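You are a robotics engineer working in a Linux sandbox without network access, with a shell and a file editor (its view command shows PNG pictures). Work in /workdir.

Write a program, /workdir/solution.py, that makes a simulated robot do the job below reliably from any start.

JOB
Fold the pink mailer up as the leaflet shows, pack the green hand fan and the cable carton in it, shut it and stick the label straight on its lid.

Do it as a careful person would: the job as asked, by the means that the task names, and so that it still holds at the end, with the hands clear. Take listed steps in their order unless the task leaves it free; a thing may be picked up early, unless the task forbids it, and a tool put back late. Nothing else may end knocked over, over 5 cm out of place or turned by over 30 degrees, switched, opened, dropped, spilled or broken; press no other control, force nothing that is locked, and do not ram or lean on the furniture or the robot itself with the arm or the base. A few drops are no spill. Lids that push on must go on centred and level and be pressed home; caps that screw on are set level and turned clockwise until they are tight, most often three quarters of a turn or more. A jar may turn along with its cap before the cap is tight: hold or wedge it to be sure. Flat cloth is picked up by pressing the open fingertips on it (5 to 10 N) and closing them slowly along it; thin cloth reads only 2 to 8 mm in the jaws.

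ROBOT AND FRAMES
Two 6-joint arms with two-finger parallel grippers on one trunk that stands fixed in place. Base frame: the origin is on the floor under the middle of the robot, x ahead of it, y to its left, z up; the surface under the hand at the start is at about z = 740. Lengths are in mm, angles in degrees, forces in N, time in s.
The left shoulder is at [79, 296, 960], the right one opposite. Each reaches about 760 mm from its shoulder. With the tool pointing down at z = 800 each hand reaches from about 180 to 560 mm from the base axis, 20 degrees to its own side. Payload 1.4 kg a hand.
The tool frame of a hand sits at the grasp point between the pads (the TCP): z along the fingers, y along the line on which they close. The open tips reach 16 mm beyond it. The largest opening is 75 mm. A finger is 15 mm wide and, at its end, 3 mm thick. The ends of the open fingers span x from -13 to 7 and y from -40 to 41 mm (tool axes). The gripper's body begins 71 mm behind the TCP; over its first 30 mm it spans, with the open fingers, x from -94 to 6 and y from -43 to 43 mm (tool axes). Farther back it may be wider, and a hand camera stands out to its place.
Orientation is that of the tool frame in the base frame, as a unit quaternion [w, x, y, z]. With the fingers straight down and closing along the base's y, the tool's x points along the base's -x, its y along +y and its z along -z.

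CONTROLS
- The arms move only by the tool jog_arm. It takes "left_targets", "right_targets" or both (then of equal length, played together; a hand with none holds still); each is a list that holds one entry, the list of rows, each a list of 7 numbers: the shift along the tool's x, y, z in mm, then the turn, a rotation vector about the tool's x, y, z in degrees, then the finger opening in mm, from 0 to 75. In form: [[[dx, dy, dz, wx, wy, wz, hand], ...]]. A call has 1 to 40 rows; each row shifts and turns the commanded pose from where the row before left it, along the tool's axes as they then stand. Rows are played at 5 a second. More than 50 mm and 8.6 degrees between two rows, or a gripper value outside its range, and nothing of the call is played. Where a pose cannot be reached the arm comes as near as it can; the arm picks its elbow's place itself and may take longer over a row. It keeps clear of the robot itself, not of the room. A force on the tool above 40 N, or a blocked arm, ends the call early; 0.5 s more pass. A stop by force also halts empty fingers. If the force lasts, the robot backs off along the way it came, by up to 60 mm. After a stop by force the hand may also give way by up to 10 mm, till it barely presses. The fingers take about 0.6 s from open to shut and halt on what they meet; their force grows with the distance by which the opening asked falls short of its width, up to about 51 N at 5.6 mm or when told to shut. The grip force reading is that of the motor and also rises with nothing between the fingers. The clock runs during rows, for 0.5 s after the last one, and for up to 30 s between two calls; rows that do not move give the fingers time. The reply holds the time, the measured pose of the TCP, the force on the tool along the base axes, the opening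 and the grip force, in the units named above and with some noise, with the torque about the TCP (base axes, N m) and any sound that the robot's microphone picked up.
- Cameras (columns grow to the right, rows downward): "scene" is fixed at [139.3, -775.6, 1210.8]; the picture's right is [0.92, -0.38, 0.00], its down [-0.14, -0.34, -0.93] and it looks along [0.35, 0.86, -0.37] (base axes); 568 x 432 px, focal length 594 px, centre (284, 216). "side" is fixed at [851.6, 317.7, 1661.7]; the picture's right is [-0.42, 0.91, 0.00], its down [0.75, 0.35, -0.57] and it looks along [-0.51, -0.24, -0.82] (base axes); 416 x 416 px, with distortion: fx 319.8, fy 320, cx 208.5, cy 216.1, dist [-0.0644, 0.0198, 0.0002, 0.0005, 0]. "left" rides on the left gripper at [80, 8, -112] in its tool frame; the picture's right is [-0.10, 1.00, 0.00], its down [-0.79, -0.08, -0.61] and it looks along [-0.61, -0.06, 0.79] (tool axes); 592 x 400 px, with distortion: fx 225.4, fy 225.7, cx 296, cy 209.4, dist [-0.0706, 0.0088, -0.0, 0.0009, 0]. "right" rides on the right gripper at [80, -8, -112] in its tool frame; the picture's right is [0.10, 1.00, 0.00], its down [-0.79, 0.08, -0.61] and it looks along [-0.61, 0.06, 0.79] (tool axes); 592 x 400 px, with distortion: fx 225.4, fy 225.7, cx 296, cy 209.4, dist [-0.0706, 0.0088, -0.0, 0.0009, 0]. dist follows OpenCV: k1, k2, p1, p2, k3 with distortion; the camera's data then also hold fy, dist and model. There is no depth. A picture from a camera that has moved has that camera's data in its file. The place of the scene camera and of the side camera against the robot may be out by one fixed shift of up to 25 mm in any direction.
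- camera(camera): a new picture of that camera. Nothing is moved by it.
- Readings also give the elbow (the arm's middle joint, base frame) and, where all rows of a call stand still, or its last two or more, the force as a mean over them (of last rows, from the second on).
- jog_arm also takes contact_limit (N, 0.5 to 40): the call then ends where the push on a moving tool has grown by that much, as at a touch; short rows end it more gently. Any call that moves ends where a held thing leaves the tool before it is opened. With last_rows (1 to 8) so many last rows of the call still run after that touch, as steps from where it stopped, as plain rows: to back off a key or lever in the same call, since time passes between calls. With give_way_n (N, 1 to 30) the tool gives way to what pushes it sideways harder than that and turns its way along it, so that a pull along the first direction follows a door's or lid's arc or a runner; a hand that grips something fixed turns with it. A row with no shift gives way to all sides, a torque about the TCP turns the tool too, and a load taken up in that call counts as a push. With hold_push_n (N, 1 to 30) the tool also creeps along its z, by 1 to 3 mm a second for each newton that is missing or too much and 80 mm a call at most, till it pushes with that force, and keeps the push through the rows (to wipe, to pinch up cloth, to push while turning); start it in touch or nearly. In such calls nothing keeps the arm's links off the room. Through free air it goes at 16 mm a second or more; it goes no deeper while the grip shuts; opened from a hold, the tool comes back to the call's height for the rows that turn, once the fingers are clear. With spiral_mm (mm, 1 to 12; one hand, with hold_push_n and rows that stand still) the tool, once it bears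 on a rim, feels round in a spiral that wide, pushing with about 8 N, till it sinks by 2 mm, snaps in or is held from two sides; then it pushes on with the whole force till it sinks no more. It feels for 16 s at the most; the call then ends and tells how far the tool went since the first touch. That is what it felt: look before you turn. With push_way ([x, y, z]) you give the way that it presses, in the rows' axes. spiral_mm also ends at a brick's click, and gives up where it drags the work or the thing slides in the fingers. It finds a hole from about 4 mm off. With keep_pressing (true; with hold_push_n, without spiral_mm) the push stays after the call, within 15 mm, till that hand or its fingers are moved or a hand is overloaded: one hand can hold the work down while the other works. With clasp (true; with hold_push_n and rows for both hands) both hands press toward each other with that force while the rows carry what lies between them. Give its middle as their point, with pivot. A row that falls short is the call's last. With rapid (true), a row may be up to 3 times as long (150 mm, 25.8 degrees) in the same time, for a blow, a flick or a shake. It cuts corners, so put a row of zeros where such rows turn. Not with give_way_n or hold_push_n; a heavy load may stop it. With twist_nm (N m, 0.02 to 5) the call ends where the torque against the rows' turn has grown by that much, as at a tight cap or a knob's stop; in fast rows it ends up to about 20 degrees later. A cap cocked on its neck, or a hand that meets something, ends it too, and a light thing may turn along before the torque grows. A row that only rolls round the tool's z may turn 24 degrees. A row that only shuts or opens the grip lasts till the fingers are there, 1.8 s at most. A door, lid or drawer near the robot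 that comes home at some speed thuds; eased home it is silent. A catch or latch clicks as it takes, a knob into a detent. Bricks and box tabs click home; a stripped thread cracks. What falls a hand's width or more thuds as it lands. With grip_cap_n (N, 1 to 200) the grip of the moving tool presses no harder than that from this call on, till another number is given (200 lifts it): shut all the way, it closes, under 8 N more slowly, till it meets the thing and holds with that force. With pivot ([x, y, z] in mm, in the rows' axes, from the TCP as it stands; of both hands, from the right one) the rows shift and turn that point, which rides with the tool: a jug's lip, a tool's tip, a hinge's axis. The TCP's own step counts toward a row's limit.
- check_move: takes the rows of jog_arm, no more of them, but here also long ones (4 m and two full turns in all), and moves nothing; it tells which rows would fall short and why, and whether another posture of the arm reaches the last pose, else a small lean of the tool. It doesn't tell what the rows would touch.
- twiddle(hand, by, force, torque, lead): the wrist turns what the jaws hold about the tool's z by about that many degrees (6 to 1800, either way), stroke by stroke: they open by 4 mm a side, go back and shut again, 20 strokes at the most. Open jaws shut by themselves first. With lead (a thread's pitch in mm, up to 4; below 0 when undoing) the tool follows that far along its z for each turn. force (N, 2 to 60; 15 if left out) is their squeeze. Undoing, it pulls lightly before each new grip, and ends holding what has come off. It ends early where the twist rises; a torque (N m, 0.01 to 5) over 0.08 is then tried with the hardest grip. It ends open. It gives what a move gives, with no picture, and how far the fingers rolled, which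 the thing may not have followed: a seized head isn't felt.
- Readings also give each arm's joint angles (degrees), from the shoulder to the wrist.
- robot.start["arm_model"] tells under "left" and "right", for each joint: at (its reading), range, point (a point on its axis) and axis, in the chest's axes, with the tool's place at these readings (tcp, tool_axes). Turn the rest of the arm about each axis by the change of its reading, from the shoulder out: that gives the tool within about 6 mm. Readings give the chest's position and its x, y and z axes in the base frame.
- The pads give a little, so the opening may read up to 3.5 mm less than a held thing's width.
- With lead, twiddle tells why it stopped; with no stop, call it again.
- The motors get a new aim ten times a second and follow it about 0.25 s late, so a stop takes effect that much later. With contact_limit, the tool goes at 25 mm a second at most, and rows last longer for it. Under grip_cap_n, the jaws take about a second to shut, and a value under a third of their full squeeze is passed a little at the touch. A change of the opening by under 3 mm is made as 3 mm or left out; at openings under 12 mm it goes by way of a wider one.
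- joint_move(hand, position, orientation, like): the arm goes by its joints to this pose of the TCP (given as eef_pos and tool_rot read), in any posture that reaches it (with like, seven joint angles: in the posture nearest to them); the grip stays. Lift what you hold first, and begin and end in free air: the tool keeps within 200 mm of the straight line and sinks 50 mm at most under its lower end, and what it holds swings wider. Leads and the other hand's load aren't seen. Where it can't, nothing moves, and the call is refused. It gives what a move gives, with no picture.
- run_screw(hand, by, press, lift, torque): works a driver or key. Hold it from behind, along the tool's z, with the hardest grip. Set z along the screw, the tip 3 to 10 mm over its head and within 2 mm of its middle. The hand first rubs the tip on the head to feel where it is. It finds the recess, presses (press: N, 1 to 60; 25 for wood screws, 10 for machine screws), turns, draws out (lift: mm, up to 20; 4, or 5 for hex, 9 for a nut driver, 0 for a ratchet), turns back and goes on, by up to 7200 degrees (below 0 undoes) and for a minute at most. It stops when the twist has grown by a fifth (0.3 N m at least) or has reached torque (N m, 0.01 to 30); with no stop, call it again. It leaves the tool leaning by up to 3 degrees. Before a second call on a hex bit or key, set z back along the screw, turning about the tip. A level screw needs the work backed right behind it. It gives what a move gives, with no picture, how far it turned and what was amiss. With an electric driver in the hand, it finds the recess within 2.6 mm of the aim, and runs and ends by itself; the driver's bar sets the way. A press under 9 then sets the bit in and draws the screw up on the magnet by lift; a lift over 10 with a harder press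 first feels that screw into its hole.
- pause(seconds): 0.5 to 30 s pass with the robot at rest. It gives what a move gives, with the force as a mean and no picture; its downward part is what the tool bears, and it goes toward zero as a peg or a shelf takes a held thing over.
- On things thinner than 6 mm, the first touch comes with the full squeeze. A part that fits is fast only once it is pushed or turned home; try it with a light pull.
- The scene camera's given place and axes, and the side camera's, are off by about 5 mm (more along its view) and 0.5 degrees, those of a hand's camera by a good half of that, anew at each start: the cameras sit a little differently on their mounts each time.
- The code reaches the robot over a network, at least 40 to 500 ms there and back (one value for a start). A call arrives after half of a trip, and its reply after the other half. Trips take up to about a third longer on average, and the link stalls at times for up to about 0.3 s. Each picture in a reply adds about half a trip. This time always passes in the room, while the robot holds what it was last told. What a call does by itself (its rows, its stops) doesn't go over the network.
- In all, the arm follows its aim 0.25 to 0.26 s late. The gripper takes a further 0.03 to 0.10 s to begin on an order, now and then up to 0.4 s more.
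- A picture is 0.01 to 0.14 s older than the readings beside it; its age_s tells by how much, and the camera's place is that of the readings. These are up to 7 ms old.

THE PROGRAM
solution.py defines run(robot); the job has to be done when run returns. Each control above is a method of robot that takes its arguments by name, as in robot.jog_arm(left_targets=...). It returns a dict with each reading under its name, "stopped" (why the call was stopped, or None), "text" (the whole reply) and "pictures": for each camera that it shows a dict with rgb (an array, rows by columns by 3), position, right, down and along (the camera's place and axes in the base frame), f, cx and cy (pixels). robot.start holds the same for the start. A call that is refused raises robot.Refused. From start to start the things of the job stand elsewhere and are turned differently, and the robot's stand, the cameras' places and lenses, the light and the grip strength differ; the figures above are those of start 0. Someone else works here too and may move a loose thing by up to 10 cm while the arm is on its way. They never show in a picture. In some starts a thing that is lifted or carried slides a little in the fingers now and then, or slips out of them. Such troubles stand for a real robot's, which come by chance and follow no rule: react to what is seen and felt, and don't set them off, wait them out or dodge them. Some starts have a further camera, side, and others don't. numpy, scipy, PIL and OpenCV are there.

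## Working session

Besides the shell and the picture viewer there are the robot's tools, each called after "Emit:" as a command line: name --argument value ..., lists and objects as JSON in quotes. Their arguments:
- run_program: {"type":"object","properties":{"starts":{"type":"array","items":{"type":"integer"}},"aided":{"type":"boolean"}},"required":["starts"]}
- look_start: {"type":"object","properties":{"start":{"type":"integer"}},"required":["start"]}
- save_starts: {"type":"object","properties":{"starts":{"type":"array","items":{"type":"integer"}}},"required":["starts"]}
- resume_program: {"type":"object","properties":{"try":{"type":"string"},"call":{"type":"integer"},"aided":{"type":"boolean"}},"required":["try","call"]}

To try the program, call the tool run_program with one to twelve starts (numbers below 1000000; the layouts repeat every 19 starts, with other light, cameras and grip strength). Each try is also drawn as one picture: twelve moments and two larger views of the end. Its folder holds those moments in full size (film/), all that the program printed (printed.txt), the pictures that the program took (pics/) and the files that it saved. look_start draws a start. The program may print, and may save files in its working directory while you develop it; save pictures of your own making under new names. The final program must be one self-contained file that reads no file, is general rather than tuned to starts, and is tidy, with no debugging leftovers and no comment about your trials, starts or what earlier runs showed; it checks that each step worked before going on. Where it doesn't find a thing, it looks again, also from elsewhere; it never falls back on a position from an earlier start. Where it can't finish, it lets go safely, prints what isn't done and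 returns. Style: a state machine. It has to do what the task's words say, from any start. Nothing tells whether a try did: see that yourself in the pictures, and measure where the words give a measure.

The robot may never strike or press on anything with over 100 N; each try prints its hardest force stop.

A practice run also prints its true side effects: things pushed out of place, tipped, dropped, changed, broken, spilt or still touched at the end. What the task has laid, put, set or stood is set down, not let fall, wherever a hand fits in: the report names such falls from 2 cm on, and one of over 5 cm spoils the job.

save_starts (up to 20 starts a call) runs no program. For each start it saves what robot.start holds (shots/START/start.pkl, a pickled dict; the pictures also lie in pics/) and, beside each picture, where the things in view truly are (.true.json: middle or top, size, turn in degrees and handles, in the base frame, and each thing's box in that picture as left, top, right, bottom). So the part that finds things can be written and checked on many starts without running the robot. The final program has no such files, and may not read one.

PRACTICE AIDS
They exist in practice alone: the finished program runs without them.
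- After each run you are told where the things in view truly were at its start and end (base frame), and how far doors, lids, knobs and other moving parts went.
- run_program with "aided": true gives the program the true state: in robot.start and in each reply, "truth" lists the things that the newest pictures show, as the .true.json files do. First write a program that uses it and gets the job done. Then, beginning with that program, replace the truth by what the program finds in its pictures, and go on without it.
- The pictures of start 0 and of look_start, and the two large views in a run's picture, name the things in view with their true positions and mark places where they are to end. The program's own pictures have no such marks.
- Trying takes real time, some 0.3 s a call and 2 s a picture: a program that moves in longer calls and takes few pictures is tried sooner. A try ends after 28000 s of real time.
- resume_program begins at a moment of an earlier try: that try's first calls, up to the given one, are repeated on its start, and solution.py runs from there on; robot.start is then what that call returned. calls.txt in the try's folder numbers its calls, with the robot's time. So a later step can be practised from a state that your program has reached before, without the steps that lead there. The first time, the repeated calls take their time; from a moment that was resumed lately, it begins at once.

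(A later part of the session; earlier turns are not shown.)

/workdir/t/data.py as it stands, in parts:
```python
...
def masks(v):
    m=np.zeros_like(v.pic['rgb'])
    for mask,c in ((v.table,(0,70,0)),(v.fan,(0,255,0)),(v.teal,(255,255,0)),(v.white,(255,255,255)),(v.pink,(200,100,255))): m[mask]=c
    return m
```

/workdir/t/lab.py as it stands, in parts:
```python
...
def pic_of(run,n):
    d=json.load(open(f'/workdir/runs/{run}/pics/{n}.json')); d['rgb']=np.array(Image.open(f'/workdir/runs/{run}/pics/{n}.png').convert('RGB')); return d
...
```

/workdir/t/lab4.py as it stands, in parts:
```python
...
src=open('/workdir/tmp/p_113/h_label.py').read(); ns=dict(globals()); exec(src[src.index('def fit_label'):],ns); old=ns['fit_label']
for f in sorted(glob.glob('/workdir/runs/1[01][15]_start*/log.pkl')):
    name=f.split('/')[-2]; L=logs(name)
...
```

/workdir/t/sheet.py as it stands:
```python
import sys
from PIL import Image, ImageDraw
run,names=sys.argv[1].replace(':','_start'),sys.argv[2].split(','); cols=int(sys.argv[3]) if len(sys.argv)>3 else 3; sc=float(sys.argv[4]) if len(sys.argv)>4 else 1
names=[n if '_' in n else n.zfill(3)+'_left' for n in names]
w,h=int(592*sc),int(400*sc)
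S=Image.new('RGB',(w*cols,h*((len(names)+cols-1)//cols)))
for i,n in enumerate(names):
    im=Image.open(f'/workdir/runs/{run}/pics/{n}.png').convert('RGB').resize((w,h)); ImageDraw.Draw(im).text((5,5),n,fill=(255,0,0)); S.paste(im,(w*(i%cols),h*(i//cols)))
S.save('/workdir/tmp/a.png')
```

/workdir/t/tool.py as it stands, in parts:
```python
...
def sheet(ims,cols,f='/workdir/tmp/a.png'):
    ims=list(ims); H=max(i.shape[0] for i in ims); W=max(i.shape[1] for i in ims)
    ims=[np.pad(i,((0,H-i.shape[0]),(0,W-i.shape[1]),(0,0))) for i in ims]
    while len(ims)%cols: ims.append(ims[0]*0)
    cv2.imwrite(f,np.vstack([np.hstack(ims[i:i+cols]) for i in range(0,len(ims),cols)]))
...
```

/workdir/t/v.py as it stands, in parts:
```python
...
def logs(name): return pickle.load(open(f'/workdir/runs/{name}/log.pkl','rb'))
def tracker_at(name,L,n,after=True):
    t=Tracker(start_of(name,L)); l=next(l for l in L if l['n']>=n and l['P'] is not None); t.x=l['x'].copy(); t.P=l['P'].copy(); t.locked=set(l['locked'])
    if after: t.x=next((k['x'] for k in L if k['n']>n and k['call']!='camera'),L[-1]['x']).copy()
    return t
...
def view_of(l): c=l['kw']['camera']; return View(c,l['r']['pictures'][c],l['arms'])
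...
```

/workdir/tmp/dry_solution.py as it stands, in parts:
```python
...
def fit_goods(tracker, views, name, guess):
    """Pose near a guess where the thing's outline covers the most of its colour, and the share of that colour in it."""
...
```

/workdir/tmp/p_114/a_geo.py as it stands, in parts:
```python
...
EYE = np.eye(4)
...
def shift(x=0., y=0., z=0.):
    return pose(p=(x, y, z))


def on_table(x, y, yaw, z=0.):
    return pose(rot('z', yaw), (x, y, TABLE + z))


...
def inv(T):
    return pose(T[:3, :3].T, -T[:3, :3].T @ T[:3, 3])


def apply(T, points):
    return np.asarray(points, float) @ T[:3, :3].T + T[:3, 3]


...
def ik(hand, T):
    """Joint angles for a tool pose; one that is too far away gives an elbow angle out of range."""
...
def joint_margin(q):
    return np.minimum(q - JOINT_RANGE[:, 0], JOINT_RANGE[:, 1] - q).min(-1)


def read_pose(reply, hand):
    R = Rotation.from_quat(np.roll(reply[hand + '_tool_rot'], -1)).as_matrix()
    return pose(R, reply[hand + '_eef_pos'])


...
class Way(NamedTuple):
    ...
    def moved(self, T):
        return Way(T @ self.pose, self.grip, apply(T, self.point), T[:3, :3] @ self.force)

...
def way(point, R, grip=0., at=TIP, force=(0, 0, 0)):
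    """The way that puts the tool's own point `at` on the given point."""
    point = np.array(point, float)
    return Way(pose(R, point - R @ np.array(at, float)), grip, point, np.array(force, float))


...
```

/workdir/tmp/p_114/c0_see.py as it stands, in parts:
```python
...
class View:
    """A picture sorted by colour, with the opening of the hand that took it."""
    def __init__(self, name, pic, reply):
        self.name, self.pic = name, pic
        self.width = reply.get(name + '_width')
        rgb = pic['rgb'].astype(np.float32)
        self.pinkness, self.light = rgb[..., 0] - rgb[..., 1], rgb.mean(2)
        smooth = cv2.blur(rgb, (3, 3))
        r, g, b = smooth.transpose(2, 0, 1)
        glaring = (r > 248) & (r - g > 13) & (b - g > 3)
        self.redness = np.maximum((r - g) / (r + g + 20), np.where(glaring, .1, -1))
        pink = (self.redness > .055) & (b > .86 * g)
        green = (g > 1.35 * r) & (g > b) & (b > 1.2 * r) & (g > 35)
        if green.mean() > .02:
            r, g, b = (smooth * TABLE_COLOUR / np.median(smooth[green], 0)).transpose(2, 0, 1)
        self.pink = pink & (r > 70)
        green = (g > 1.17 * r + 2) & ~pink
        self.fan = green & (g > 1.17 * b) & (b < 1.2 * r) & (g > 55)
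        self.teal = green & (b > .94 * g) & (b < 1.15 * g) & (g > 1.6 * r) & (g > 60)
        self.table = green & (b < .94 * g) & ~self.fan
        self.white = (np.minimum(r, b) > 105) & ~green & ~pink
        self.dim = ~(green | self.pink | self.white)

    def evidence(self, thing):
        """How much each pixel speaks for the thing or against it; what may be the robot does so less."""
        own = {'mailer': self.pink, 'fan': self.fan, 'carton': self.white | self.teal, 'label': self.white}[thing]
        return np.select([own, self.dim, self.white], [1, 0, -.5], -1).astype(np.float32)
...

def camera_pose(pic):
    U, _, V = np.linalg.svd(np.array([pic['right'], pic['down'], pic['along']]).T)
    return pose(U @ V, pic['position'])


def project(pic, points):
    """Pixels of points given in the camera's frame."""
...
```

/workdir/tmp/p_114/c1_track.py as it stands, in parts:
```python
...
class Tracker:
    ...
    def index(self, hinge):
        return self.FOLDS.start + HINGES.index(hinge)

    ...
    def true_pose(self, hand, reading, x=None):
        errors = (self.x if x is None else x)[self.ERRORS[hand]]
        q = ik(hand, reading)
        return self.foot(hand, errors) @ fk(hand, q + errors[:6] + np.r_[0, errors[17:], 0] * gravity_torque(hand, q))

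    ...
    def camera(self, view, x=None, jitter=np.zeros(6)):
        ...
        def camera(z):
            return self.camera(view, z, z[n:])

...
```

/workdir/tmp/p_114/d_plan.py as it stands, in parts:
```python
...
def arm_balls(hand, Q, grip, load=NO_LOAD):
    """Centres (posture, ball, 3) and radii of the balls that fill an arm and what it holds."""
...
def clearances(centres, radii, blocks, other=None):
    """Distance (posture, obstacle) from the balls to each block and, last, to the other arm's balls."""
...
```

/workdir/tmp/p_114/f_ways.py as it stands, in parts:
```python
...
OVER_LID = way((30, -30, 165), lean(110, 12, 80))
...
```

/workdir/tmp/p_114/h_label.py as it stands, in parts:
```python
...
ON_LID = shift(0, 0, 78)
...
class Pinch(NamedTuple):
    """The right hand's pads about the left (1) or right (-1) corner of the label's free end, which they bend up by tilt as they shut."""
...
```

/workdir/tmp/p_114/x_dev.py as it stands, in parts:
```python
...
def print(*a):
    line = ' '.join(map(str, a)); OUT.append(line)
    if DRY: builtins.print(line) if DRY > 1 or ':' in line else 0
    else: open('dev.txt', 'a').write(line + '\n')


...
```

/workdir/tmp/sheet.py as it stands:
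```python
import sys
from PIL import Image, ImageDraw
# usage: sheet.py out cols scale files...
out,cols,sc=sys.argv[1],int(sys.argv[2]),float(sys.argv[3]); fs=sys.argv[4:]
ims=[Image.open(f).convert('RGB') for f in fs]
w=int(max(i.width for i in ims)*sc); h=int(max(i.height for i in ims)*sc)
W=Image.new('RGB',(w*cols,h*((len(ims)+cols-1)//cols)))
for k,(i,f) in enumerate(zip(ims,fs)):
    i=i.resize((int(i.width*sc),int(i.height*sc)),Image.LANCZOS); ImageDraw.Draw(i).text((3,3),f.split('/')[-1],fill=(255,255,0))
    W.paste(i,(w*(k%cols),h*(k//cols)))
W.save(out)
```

View /workdir/tmp/a.png

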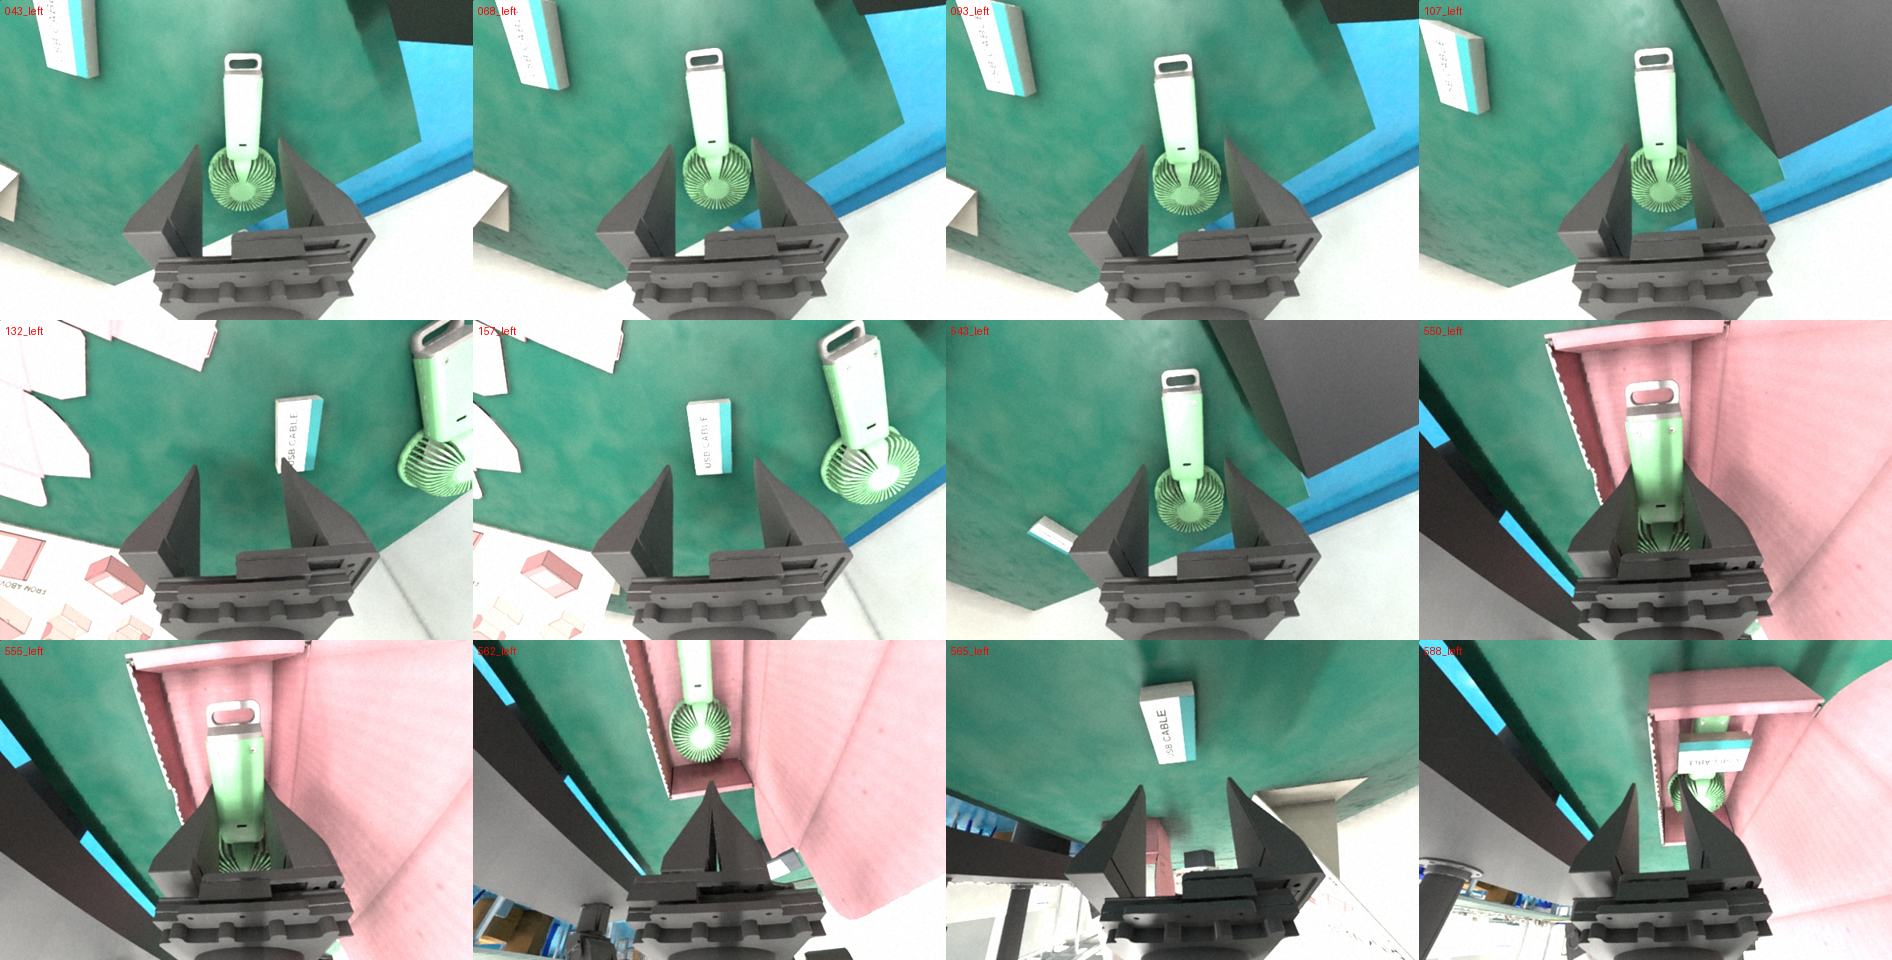

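```bash
cd /workdir; python3 - <<'E'
s=open('p/c0_see.py').read()
s=s.replace("""        self.dim = ~(green | self.pink | self.white)
""","""        self.dim = ~(green | self.pink | self.white)
        washed_out = (smooth[..., 1] > 235) & (self.redness < .006) & (cv2.dilate(np.uint8(self.fan), np.ones((51, 51))) > 0)
        patches = cv2.connectedComponents(np.uint8(washed_out | self.fan))[1]
        self.fan |= np.isin(patches, patches[cv2.erode(np.uint8(self.fan), np.ones((3, 3))) > 0])
""")
open('p/c0_see.py','w').write(s)
E
cat > t/m1.py <<'E'
from lab import *
ims=[]
for n in eval(sys.argv[2]):
    pic=pic_of(sys.argv[1],f'{n:03d}_left' if isinstance(n,int) else n); v=View('left',pic,{}); ims.append(cv2.resize(masks(v)//2+pic['rgb'][...,::-1]//4+np.uint8(v.fan[...,None]*np.array([0,60,0])),(474,320)))
    m=masks(v); m[v.fan]=(0,255,0); ims[-1]=cv2.resize(m,(474,320),interpolation=cv2.INTER_AREA)
sheet(ims,4)
E
cd t; python3 m1.py 114_start180 "[43,68,93,107,132,157,543,550,555,562,565,588]"; cd ..; grep -n "" runs/114_start199/calls.txt | sed -n '1,3p'; ls runs/114_start199/pics | grep png | tr '\n' ' '; sed -n '/def edge_height/,/def raise_front_wall/p' p/j_job.py; grep -n "^HOLD_" p/f_ways.py
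```

```text
1:1 0.2 s camera
2:2 0.5 s camera
3:3 0.9 s check_move
000_left.png 000_right.png 000_scene.png 000_side.png 001_scene.png 002_side.png 005_left.png 009_right.png 012_left.png 016_right.png 019_right.png 023_left.png 027_left.png 030_right.png 034_left.png 037_right.png 038_scene.png 039_side.png 043_left.png 051_left.png 057_left.png 061_left.png 070_left.png 076_left.png 080_left.png 083_right.png 102_scene.png 103_side.png 104_right.png 105_left.png 108_left.png 112_right.png 122_scene.png 123_side.png 124_right.png 125_left.png 128_right.png 134_left.png 147_scene.png 148_side.png 149_left.png 152_left.png 164_scene.png 165_side.png 166_left.png 171_right.png 177_left.png 192_scene.png 193_side.png 194_right.png 195_left.png 198_right.png 203_left.png 218_right.png 224_scene.png 225_side.png 226_left.png 229_left.png 230_scene.png 231_side.png 232_left.png 244_scene.png 245_side.png 246_left.png 251_left.png 254_right.png 264_scene.png 265_side.png 266_right.png 267_left.png 270_right.png 275_left.png 284_scene.png 285_side.png 286_left.png 293_left.png 299_right.png 304_scene.png 305_side.png 306_right.png 309_right.png 314_scene.png 315_side.png 316_right.png 319_right.png 322_scene.png 323_side.png 324_right.png 327_right.png 332_scene.png 333_side.png 334_right.png 337_right.png 348_scene.png 349_side.png 350_right.png 353_right.png 375_right.png 383_left.png 386_scene.png 387_side.png 388_left.png 391_left.png 396_scene.png 397_side.png 398_left.png 401_left.png 406_scene.png 407_side.png 408_left.png 411_left.png 422_scene.png 423_side.png 424_left.png 427_left.png 453_left.png 461_left.png 462_left.png 469_left.png 472_left.png 480_left.png 481_left.png 488_left.png 495_left.png 501_right.png 508_scene.png 509_side.png 510_left.png 511_right.png 518_right.png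 523_left.png 531_scene.png 532_side.png 533_right.png 534_left.png 539_right.png 544_left.png 551_scene.png 552_side.png 553_left.png 582_scene.png 583_side.png 584_left.png 591_right.png 594_right.png 608_scene.png 609_side.png 610_right.png 611_left.png 614_left.png 617_right.png 626_scene.png 627_side.png 628_right.png 629_left.png 634_right.png 637_right.png 654_left.png 678_left.png 687_left.png 699_left.png     def edge_height(self, hand, edge):
        T = panel_poses(EYE, self.tracker.angles())[f'{hand} {edge.panel}']
        return apply(T, (edge.spot[0], edge.spot[1] * SIDE[hand], 0))[2]

    def lift_edge(self, hand, edge, expected):
        """Press a pad against a cut edge and carry the panel up by it, till the fold has taken a set."""
        for aside in (0, 0, -6, 12):
            rest = self.edge_height(hand, edge)
            if rest > edge.enough:
                return
            edge = edge._replace(spot=(edge.spot[0] + aside, edge.spot[1]), enough=.9 * edge.enough)
            rest *= rest > 4
            depth = min(rest, 9)
            push = edge.push * (1 - depth / 20)
            self.approach(hand, Way(shift(z=28) @ edge.way(rest, 0, 10, depth).pose, 50))
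            self.do(hand, [Way(shift(z=12) @ edge.way(rest, 0, 8, depth).pose, 50), edge.way(rest, 0, 5, depth),
                           edge.way(rest, push, 0, depth)], 8)
            self.expected = expected
            for rise in (3, 9):
                self.do(hand, [edge.way(rest + rise, push, 0, depth)], 3)
            self.do(hand, [edge.way(rise, push * np.interp(rise, [35, 80], [1, .45]), 0, depth)
                           for rise in np.arange(rest + 11, edge.top + 1, 4)], 8)
            back = [edge.way(.5 * edge.top, .4 * push, 0, depth), Way(edge.way(.35 * edge.top, 0, 14, depth).pose, 50)]
            self.do(hand, back + [back[-1].moved(shift(z=30))])
            self.check(hand)
        if self.edge_height(hand, edge) <= edge.enough:
            raise Trouble(f'the {hand} {edge.panel} will not come up')

    def lift_wing(self):
        """Bend a wing up, as a handle for the lid."""
        self.bring(self.stations['near'])
        self.hold('right', HOLD_LID)
        self.lift_edge('left', WING_EDGE, {'left wing': 22})
        return 'raise_front_wall'

    def swing_lid(self, wall, top, rest):
        """Take the wing between the pads and swing the lid up about the front wall's fold or the back wall's, and part way back."""
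        swivel = np.clip((self.box[0, 3] - 330) / 5, 0, 14)

        def swung(angle):
            return wing_pinch(**{wall: angle}, swivel=swivel)

        pinch = swung(0)
        self.approach('left', under_wing(186, 25, swivel))
        self.do('left', [under_wing(Y, z, swivel) for Y, z in ((180, 5), (140, 5), (128, 20))], 10)
        self.do('left', [Way(pinch.pose @ shift(y=1.5 - grip / 2), grip) for grip in (30, 20, 10)] + [pinch] * 8, grip_cap_n=9)
        if self.arms.width('left') < 1:
            raise Trouble('the fingers have missed the wing')
        self.expected = {wall: rest, 'left wing': 22}
        self.do('left', map(swung, np.linspace(0, top, 7)))
        self.do('left', map(swung, np.linspace(top, .4 * top, 5)))

    def release_wing(self):
        last = Way(inv(self.box) @ self.tracker.true_pose('left', self.arms.aim['left']))
        wide = Way(last.pose @ shift(y=15), 40)
        self.do('left', [last.gripping(40), wide, wide, wide.backed(45), wide.backed(45).moved(shift(y=45))], grip_cap_n=200)

    def raise_front_wall(self):
56:HOLD_LID = way((195, 85, CARD), lean(165, 15, 180), force=(0, -4, -20))
57:HOLD_FRONT = way((-85, 40, CARD), lean(180, 4, 90), force=(.5, 0, -14))
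58:HOLD_BASE = way((15, 30, CARD), lean(160, 18, 95), force=(0, 0, -24))
59:HOLD_FLAP = way((0, 177, CARD), lean(100, 28, 175), force=(0, 0, -20))
129:HOLD_SIDE = way((-25, 158, CARD), lean(105, 30, 185), force=(0, 0, -18))
130:HOLD_WALL = way((-2, 110, 34), rot('y', -32) @ lean(90, 0, 180), 40, force=(0, 0, -11))
149:HOLD_RIM = way((-10, 107.5, 79), lean(95, 38, 185), force=(0, -2.5, -19))
150:HOLD_CORNER = way((-60, 72, 46), lean(90, 16, 90), 34, force=(3, 0, -16))
```

View /workdir/tmp/a.png

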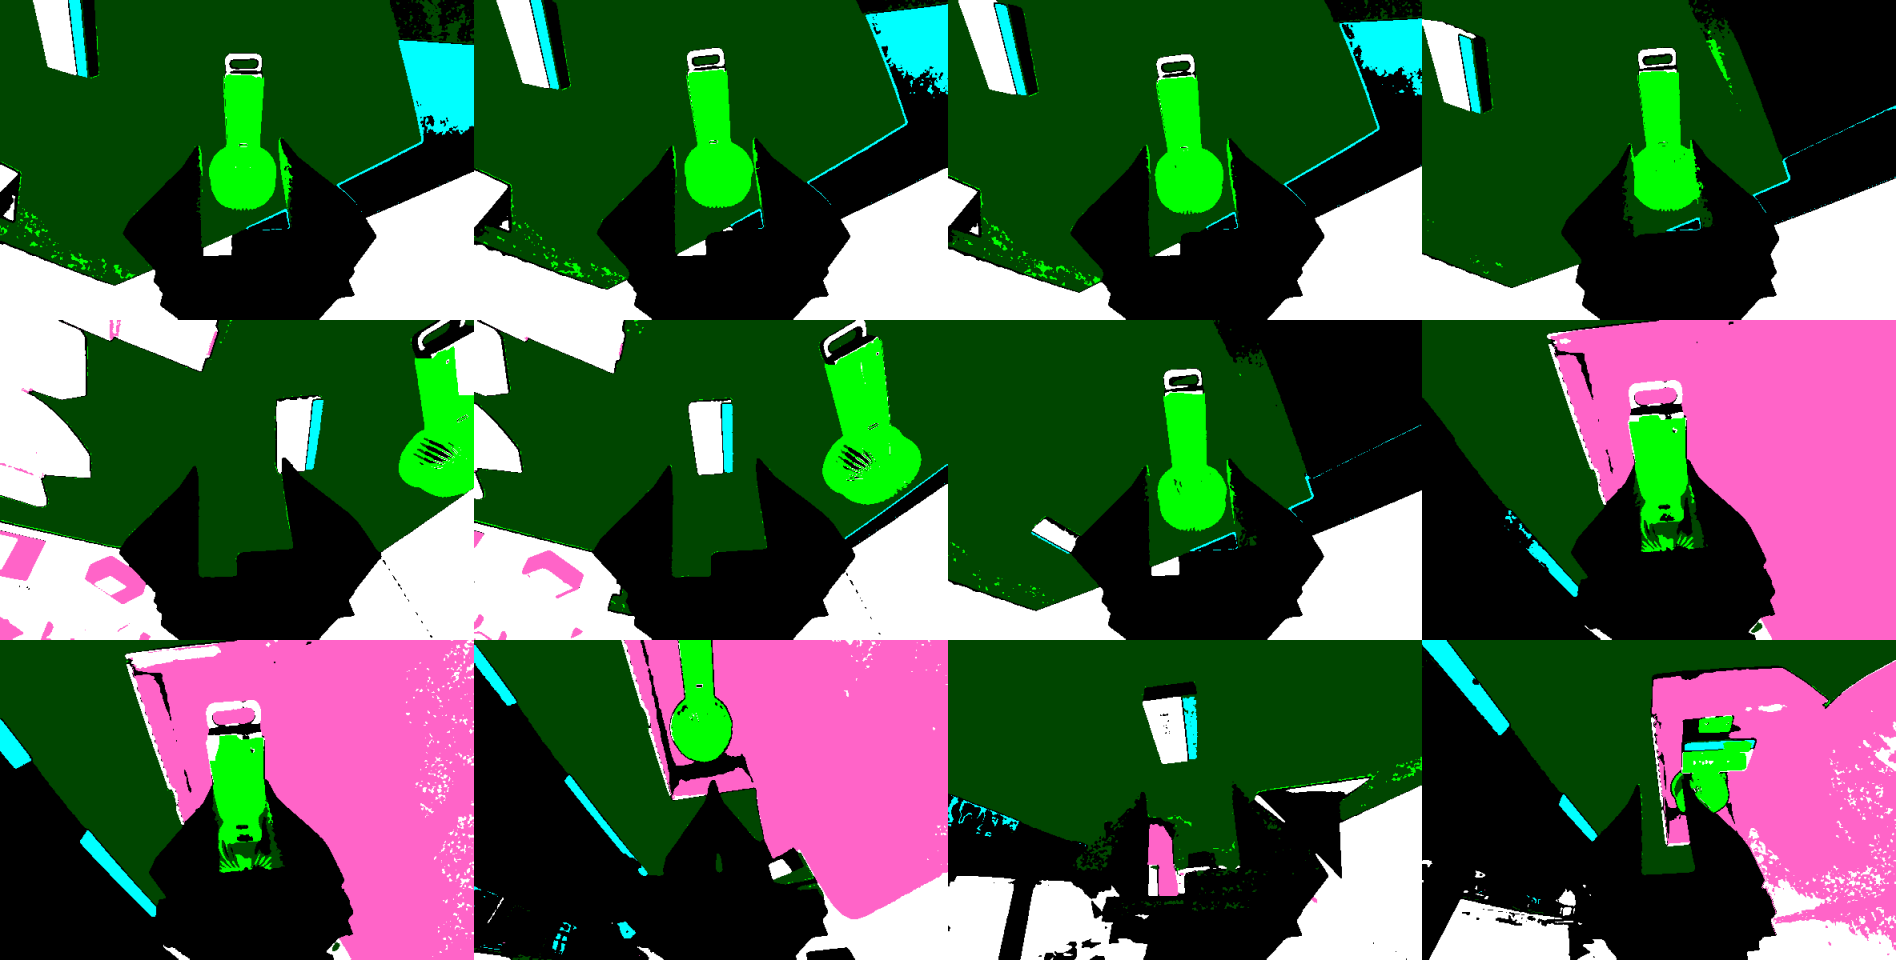

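```bash
cd /workdir; cat > t/m2.py <<'E'
from v import *
src=open('/workdir/tmp/p_114/c0_see.py').read(); ns=dict(globals()); exec(src[:src.index('def camera_pose')],ns); Old=ns['View']
worst=[]
for f in sorted(glob.glob('/workdir/runs/1[01][15]_start*/log.pkl')):
    name=f.split('/')[-2]; L=logs(name); out=[]
    for l in L:
        if l['call']=='camera' and l['stack'] and l['stack'][-2:] in (['sight','view'],['put','view']):
            job=l['job']; t=tracker_at(name,L,l['n']); pic=l['r']['pictures']['left']
            if l['stack'][-2]=='put':
                nm,g,_=job['carried']
                if nm!='fan': continue
                G=t.true_pose('left',read_pose(l['arms'],'left'))@inv(g['v'][0])
            else:
                if 'fan' not in job['things']: continue
                G=job['things']['fan']; C=t.camera(view_of(l)); p=project(pic,apply(inv(C),G[:3,3]))
                if abs(p[0]-296)>70 or not 60<p[1]<260: continue
            row=[]
            a,sa=fit_goods(t,[Old('left',pic,l['arms'])],'fan',G)
            for gain in (1,1.7):
                p2=dict(pic,rgb=np.uint8(np.clip(pic['rgb']*float(gain),0,255)))
                b,sb=fit_goods(t,[View('left',p2,l['arms'])],'fan',G); row.append(f'{(inv(a)@b)[0,3]:.0f}/{sb:.1f}')
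            b,sb=fit_goods(t,[Old('left',p2,l['arms'])],'fan',G); row.append(f'old{(inv(a)@b)[0,3]:.0f}/{sb:.1f}')
            out.append(f"{l['stack'][-2]} {sa:.1f}: "+' '.join(row))
    print(name[4:],' | '.join(out))
E
cd t; python3 m2.py; ls /workdir/t | tr '\n' ' '
```

```text
start88 
start114 sight 0.8: 0/0.8 0/0.7 old1/0.0 | put 0.6: 0/0.6 0/0.6 old1/0.2 | sight 0.8: 0/0.8 -0/0.7 old1/0.3 | sight 0.9: 0/0.9 0/0.9 old0/0.5 | put 0.4: 0/0.4 -1/0.4 old1/0.3
start116 sight 0.9: 0/0.9 0/0.9 old1/0.7 | put 0.5: 0/0.5 -2/0.5 old8/0.2 | sight 0.9: 0/0.9 -1/0.9 old3/0.7 | sight 0.9: 0/0.9 0/0.9 old0/0.7 | put 0.5: 0/0.5 -2/0.4 old12/0.3
start119 sight 0.8: 0/0.8 0/0.8 old0/0.3 | put 0.1: 0/0.1 1/0.1 old35/-0.1 | sight 0.9: 0/0.9 0/0.9 old4/0.5 | sight 0.6: 0/0.6 0/0.6 old0/0.0 | sight 0.8: 0/0.8 0/0.8 old0/0.5 | put 0.1: 0/0.1 -1/0.1 old50/-0.2
start121 sight 0.8: 0/0.8 0/0.8 old-1/0.4 | put 0.7: 0/0.7 0/0.7 old0/0.2 | sight 0.8: 0/0.8 -1/0.7 old1/0.1 | sight 0.8: 0/0.8 0/0.8 old0/0.6 | put 0.4: 0/0.4 0/0.4 old0/0.3
start122 sight 0.9: 0/0.9 0/0.9 old3/0.3 | put 0.3: -4/0.4 -7/0.3 old55/0.2 | sight 0.8: -1/0.9 -3/0.9 old3/0.2 | sight 0.9: 0/0.9 0/0.9 old0/0.2 | put 0.3: 0/0.3 -3/0.3 old43/0.1
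start124 sight 0.8: 0/0.8 0/0.7 old-4/0.2 | put 0.4: 0/0.4 -1/0.4 old36/0.2 | sight 0.9: 0/0.9 -3/0.9 old1/0.3 | sight 0.9: 0/0.9 0/0.9 old2/0.3 | put 0.3: 0/0.3 -2/0.3 old42/0.2
start126 sight 0.8: 0/0.8 -0/0.8 old-0/0.7 | put 0.4: 0/0.4 -5/0.4 old38/0.2 | sight 0.9: 0/0.9 -4/0.9 old3/0.5 | sight 0.9: 0/0.9 0/0.9 old1/0.5 | put 0.4: 0/0.4 -2/0.4 old1/0.3
start127 sight 0.8: -3/0.8 -3/0.8 old-5/0.2 | put 0.1: 0/0.1 2/0.1 old3/0.1 | sight 0.7: 0/0.7 -2/0.7 old0/0.6 | sight 0.8: 0/0.8 0/0.8 old1/0.6 | put 0.2: 0/0.2 -1/0.2 old1/0.1
start128 sight 0.7: 0/0.7 0/0.7 old0/0.6 | put 0.4: 0/0.4 -4/0.4 old46/0.3 | sight 0.8: 0/0.8 -3/0.8 old3/0.3 | sight 0.0: 0/0.0 -1/-0.1 old-1/-0.1 | sight 0.9: 0/0.9 -1/0.9 old4/0.3 | put 0.4: 0/0.4 -1/0.4 old0/0.2
start129 sight 0.8: 0/0.9 3/0.9 old2/0.2 | put 0.3: 0/0.3 -4/0.3 old51/0.2 | sight 0.8: 0/0.8 -2/0.8 old5/0.3 | sight 0.9: 0/0.9 0/0.9 old0/0.5 | put 0.3: 0/0.3 -4/0.3 old34/0.1
start131 sight 0.8: 0/0.8 0/0.8 old2/0.4 | put 0.4: 0/0.4 -3/0.4 old52/0.1 | sight 0.9: 0/0.9 -3/0.9 old3/0.4 | sight 0.7: 0/0.7 1/0.7 old1/0.6 | sight 0.9: 0/0.9 0/0.9 old1/0.4 | put 0.1: 0/0.1 -0/0.1 old15/-0.1
start132 sight 0.7: 0/0.7 3/0.7 old3/0.4 | put 0.3: 0/0.3 -4/0.4 old42/0.1 | sight 0.8: 0/0.8 -5/0.8 old4/0.4 | sight 0.8: 0/0.8 -2/0.9 old-2/0.4 | put 0.3: 0/0.3 0/0.3 old0/0.2
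start133 sight 0.7: 0/0.7 0/0.6 old0/0.0 | put 0.6: 0/0.6 0/0.6 old2/0.2 | sight 0.8: 0/0.8 0/0.7 old3/0.2 | sight 0.9: 0/0.9 0/0.9 old0/0.5 | put 0.4: 0/0.4 -1/0.4 old11/0.3
start134 sight 0.8: 0/0.8 0/0.8 old0/0.5 | put 0.1: 0/0.1 0/0.1 old0/0.1 | sight 0.9: 0/0.9 0/0.9 old0/0.8 | sight 0.8: 0/0.8 0/0.8 old0/0.8 | put 0.3: 0/0.3 0/0.3 old2/0.2
start136 sight 0.8: 0/0.8 0/0.9 old7/0.6 | put 0.2: 0/0.2 0/0.2 old0/0.2 | sight 0.9: 0/0.9 0/0.9 old0/0.8 | sight 0.8: 0/0.8 -4/0.8 old-4/0.4 | put 0.4: 0/0.4 0/0.4 old0/0.3
start137 sight 0.7: 0/0.7 0/0.7 old2/0.6 | sight 0.9: 0/0.9 0/0.9 old0/0.9 | put 0.4: 0/0.4 -5/0.4 old33/0.3 | sight 0.9: 0/0.9 0/0.9 old2/0.6 | sight 0.9: 0/0.9 0/0.9 old0/0.7 | put 0.4: 0/0.4 0/0.4 old0/0.3
start139 sight 0.8: 0/0.8 0/0.9 old-2/0.3 | put 0.4: 0/0.4 0/0.4 old42/0.2 | sight 0.9: 0/0.9 0/0.9 old6/0.4 | sight 0.9: 0/0.9 0/0.9 old0/0.5 | put 0.3: 0/0.3 -4/0.5 old26/0.3
start142 sight 1.0: 0/1.0 -3/1.0 old1/0.4 | put 0.4: 0/0.4 -3/0.4 old40/0.2 | sight 0.9: 0/0.9 -1/0.9 old3/0.6 | sight 0.9: 0/0.9 0/0.9 old0/0.6 | put 0.4: 0/0.4 -3/0.4 old0/0.3
start144 sight 0.9: 0/0.9 -0/0.8 old-0/0.4 | put 0.3: 0/0.3 -1/0.3 old50/0.1 | sight 0.9: 0/0.9 0/0.9 old1/0.5 | sight 0.9: 0/0.9 1/0.9 old1/0.8 | put 0.4: 0/0.4 -2/0.4 old4/0.3
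start147 sight 0.8: 0/0.8 4/0.8 old0/0.6 | put 0.4: 0/0.4 -3/0.4 old39/0.2 | sight 0.9: 0/0.9 -4/0.9 old3/0.5 | sight 0.9: 0/0.9 0/0.9 old0/0.7 | put 0.4: 0/0.4 -1/0.4 old9/0.2
start148 sight 0.9: 0/0.9 -3/0.9 old-3/0.4 | put 0.1: 0/0.1 -1/0.1 old32/-0.1 | sight 0.7: 0/0.7 0/0.7 old0/0.4 | sight 0.8: 0/0.8 -0/0.8 old-0/0.5 | put 0.2: 0/0.2 -2/0.2 old39/-0.1
start149 sight 0.9: 0/0.9 0/0.9 old-0/0.4 | put 0.4: 0/0.4 -5/0.4 old52/0.2 | sight 0.9: -2/0.9 -5/0.9 old7/0.2 | sight 0.9: 0/0.9 -0/0.9 old0/0.3 | put 0.4: 0/0.4 -2/0.3 old30/0.2
start150 sight 0.8: 0/0.8 0/0.8 old0/0.6 | put 0.5: 0/0.5 -2/0.5 old40/0.4 | sight 0.9: 0/0.9 -4/0.9 old4/0.4 | sight 0.3: 0/0.3 -1/0.3 old2/0.1 | sight 0.9: 0/0.9 -2/0.9 old0/0.2 | put 0.2: 0/0.2 -2/0.2 old20/0.1
start151 sight 0.7: 0/0.7 2/0.8 old18/0.4 | put 0.4: 0/0.4 -4/0.4 old43/0.1 | sight 0.8: 0/0.8 -4/0.9 old8/0.4 | sight 0.8: 0/0.8 0/0.9 old2/0.5 | put 0.2: 0/0.2 -0/0.2 old9/0.1
chk.py chk2.py clicks.py crop.py data.py dry.py ears.py fd.py gap.py grip.py grip2.py grip3.py hb.py hh.py ht.py ib.py ib2.py lab.py lab2.py lab3.py lab4.py lg.py m1.py m2.py o1.py o10.py o11.py o12.py o13.py o14.py o15.py o16.py o17.py o18.py o19.py o2.py o20.py o21.py o22.py o23.py o24.py o25.py o26.py o27.py o28.py o29.py o3.py o30.py o31.py o32.py o4.py o5.py o6.py o7.py o8.py o9.py prep.py rescue.py sheet.py sum.py swap.py tool.py tr.py v.py wing.py 
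```

```bash
cd /workdir; python3 t/sheet.py 114:199 112_right,122_scene,123_side,124_right,128_right,594_right,608_scene,609_side,610_right,617_right,637_right,654 4 .8; sed -n '98,125p;555,600p' runs/114_start199/calls.txt | tr '\n' ';'
```

```text
98 122.2 s jog_arm;99 122.4 s check_move;100 123.7 s jog_arm;101 124.0 s check_move;102 125.7 s jog_arm;103 125.9 s camera;104 126.2 s camera;105 126.6 s camera;106 126.9 s camera;107 128.3 s check_move;108 131.0 s jog_arm;109 131.2 s camera;110 131.7 s check_move;111 134.9 s jog_arm;112 135.1 s check_move;113 137.6 s jog_arm;114 137.8 s camera;115 138.3 s check_move;116 142.0 s jog_arm;117 142.2 s check_move;118 143.8 s jog_arm;119 144.1 s check_move;120 145.2 s jog_arm;121 145.4 s check_move;122 149.0 s jog_arm;123 149.2 s check_move;124 151.9 s jog_arm;125 152.1 s camera;555 837.7 s check_move;556 840.2 s jog_arm;557 840.4 s check_move;558 842.7 s jog_arm;559 843.0 s check_move;560 844.5 s jog_arm;561 844.7 s check_move;562 850.2 s jog_arm;563 850.4 s check_move;564 851.8 s jog_arm;565 852.0 s check_move;566 853.3 s jog_arm;567 853.5 s camera;568 853.9 s camera;569 854.2 s camera;570 854.6 s camera;571 857.4 s check_move;572 859.1 s jog_arm;573 859.4 s camera;574 859.8 s check_move;575 861.5 s jog_arm;576 861.7 s camera;577 862.2 s check_move;578 864.8 s jog_arm;579 865.0 s check_move;580 867.1 s jog_arm;581 867.3 s check_move;582 868.2 s jog_arm;583 868.5 s check_move;584 870.2 s jog_arm;585 870.4 s camera;586 870.8 s camera;587 871.1 s camera;588 871.5 s camera;589 873.2 s check_move;590 875.0 s jog_arm;591 875.2 s check_move;592 876.9 s jog_arm;593 877.1 s camera;594 878.8 s check_move;595 883.1 s jog_arm;596 883.3 s camera;597 884.3 s check_move;598 886.6 s jog_arm;599 886.8 s check_move;600 889.1 s jog_arm;
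```

View /workdir/tmp/a.png

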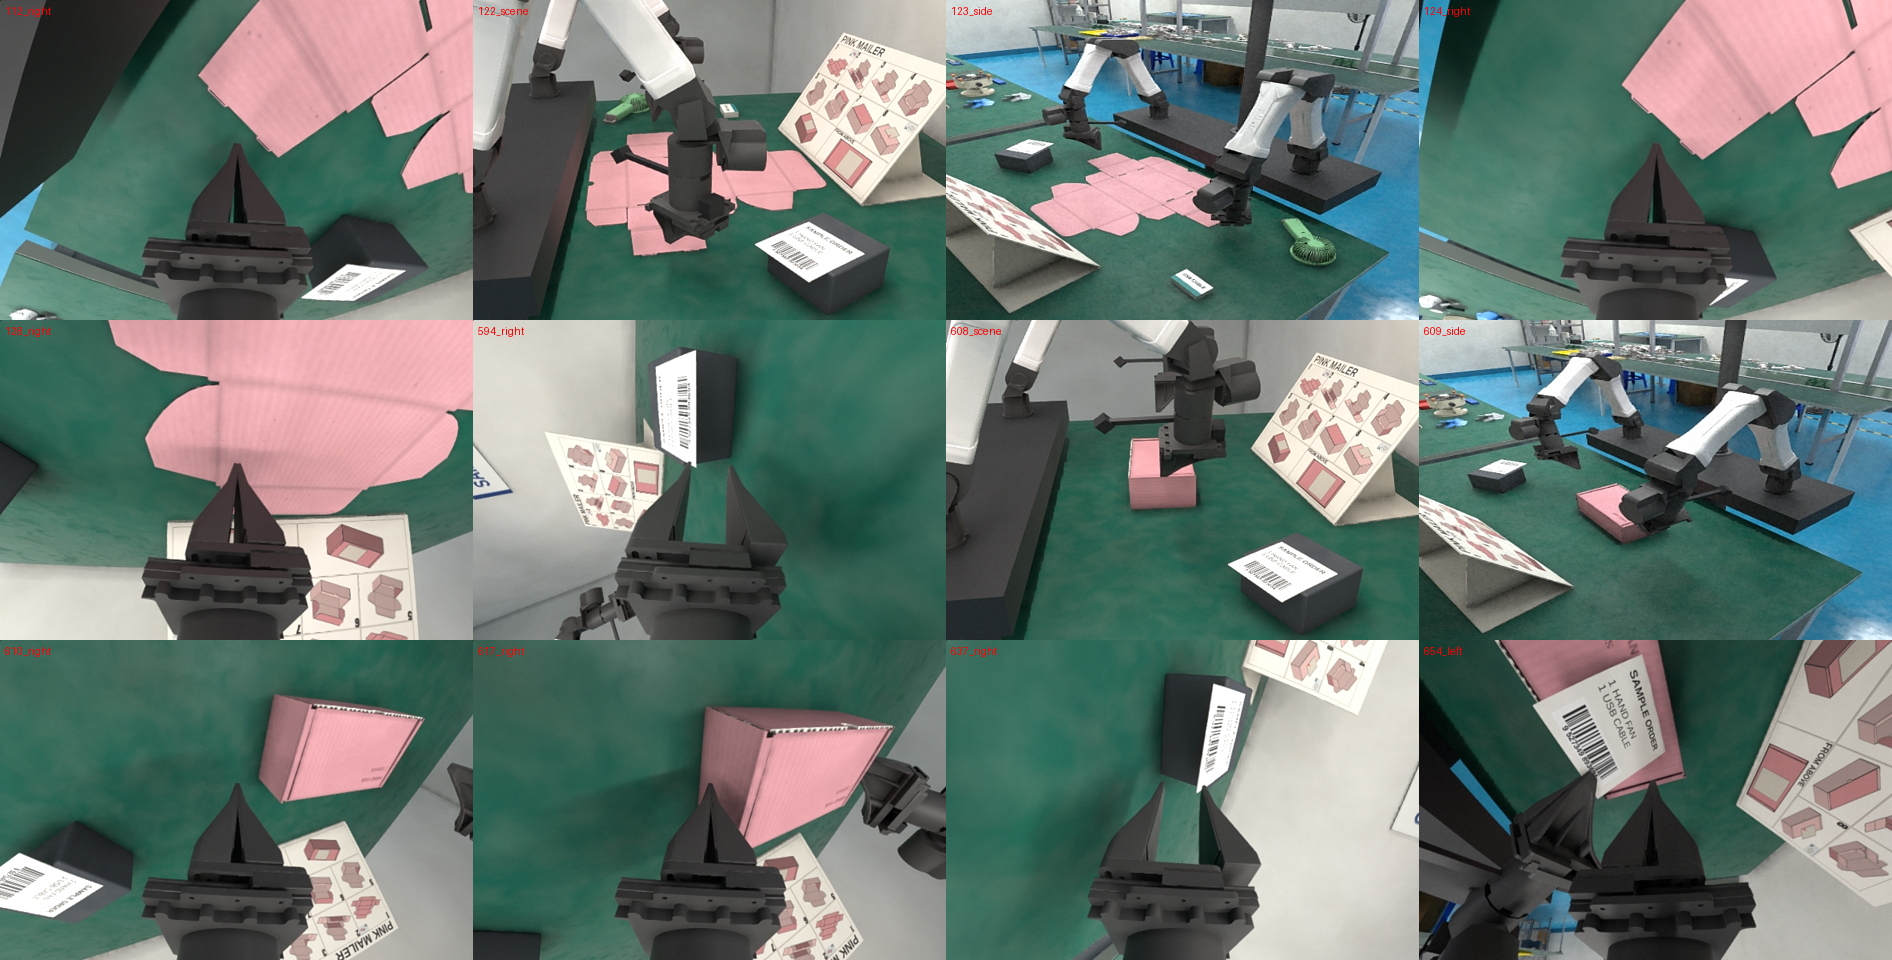

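```bash
cd /workdir; cat > t/m3.py <<'E'
from v import *
cases=[((32,0,1),(375,128,-1)),((38,0,1),(384,114,-3)),((32,6,-1),(401,90,20)),((32,0,1),(379,37,0)),((32,-12,1),(381,4,-1)),((32,0,-1),(371,10,20)),((32,12,1),(369,128,0)),((32,12,1),(373,68,-2)),((32,18,1),(373,68,-2)),((26,24,1),(373,68,-2)),((32,24,1),(373,68,-2))]
for p,b in cases:
    B=on_table(*b); w=Pinch(*p).way(); row=[]
    for place,left in ((shift(z=35),EYE),(shift(-45,0,42),EYE),(shift(-45,0,42),shift(z=40)),(shift(-45,0,42),shift(x=30)),(shift(-45,0,42),shift(30,30,20)),(shift(-45,0,42),shift(0,40,20))):
        qr=ik('right',w.moved(B@ON_LID@place).pose); ql=ik('left',OVER_LID.moved(B@left).pose)
        row.append(f"{clearances(*arm_balls('left',ql,0),[],arm_balls('right',qr,0)).min():.0f}/{joint_margin(ql):.0f}")
    print(p,b,*row)
E
cd t; python3 m3.py
```

```text
(32, 0, 1) (375, 128, -1) 76/30 110/30 127/21 131/27 137/24 109/26
(38, 0, 1) (384, 114, -3) 66/29 100/29 115/20 107/25 117/22 98/25
(32, 6, -1) (401, 90, 20) 60/27 91/27 115/17 118/23 128/22 104/26
(32, 0, 1) (379, 37, 0) 76/24 110/24 123/15 118/19 136/18 109/23
(32, -12, 1) (381, 4, -1) 68/20 82/20 83/9 79/13 98/13 106/20
(32, 0, -1) (371, 10, 20) 61/22 94/22 117/12 121/19 130/20 105/24
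(32, 12, 1) (369, 128, 0) 68/31 104/31 122/22 132/28 135/24 108/27
(32, 12, 1) (373, 68, -2) 68/27 104/27 122/18 132/23 135/21 108/25
(32, 18, 1) (373, 68, -2) 65/27 101/27 120/18 130/23 133/21 106/25
(26, 24, 1) (373, 68, -2) 73/27 109/27 129/18 137/23 142/21 116/25
(32, 24, 1) (373, 68, -2) 62/27 99/27 118/18 127/23 131/21 105/25
```

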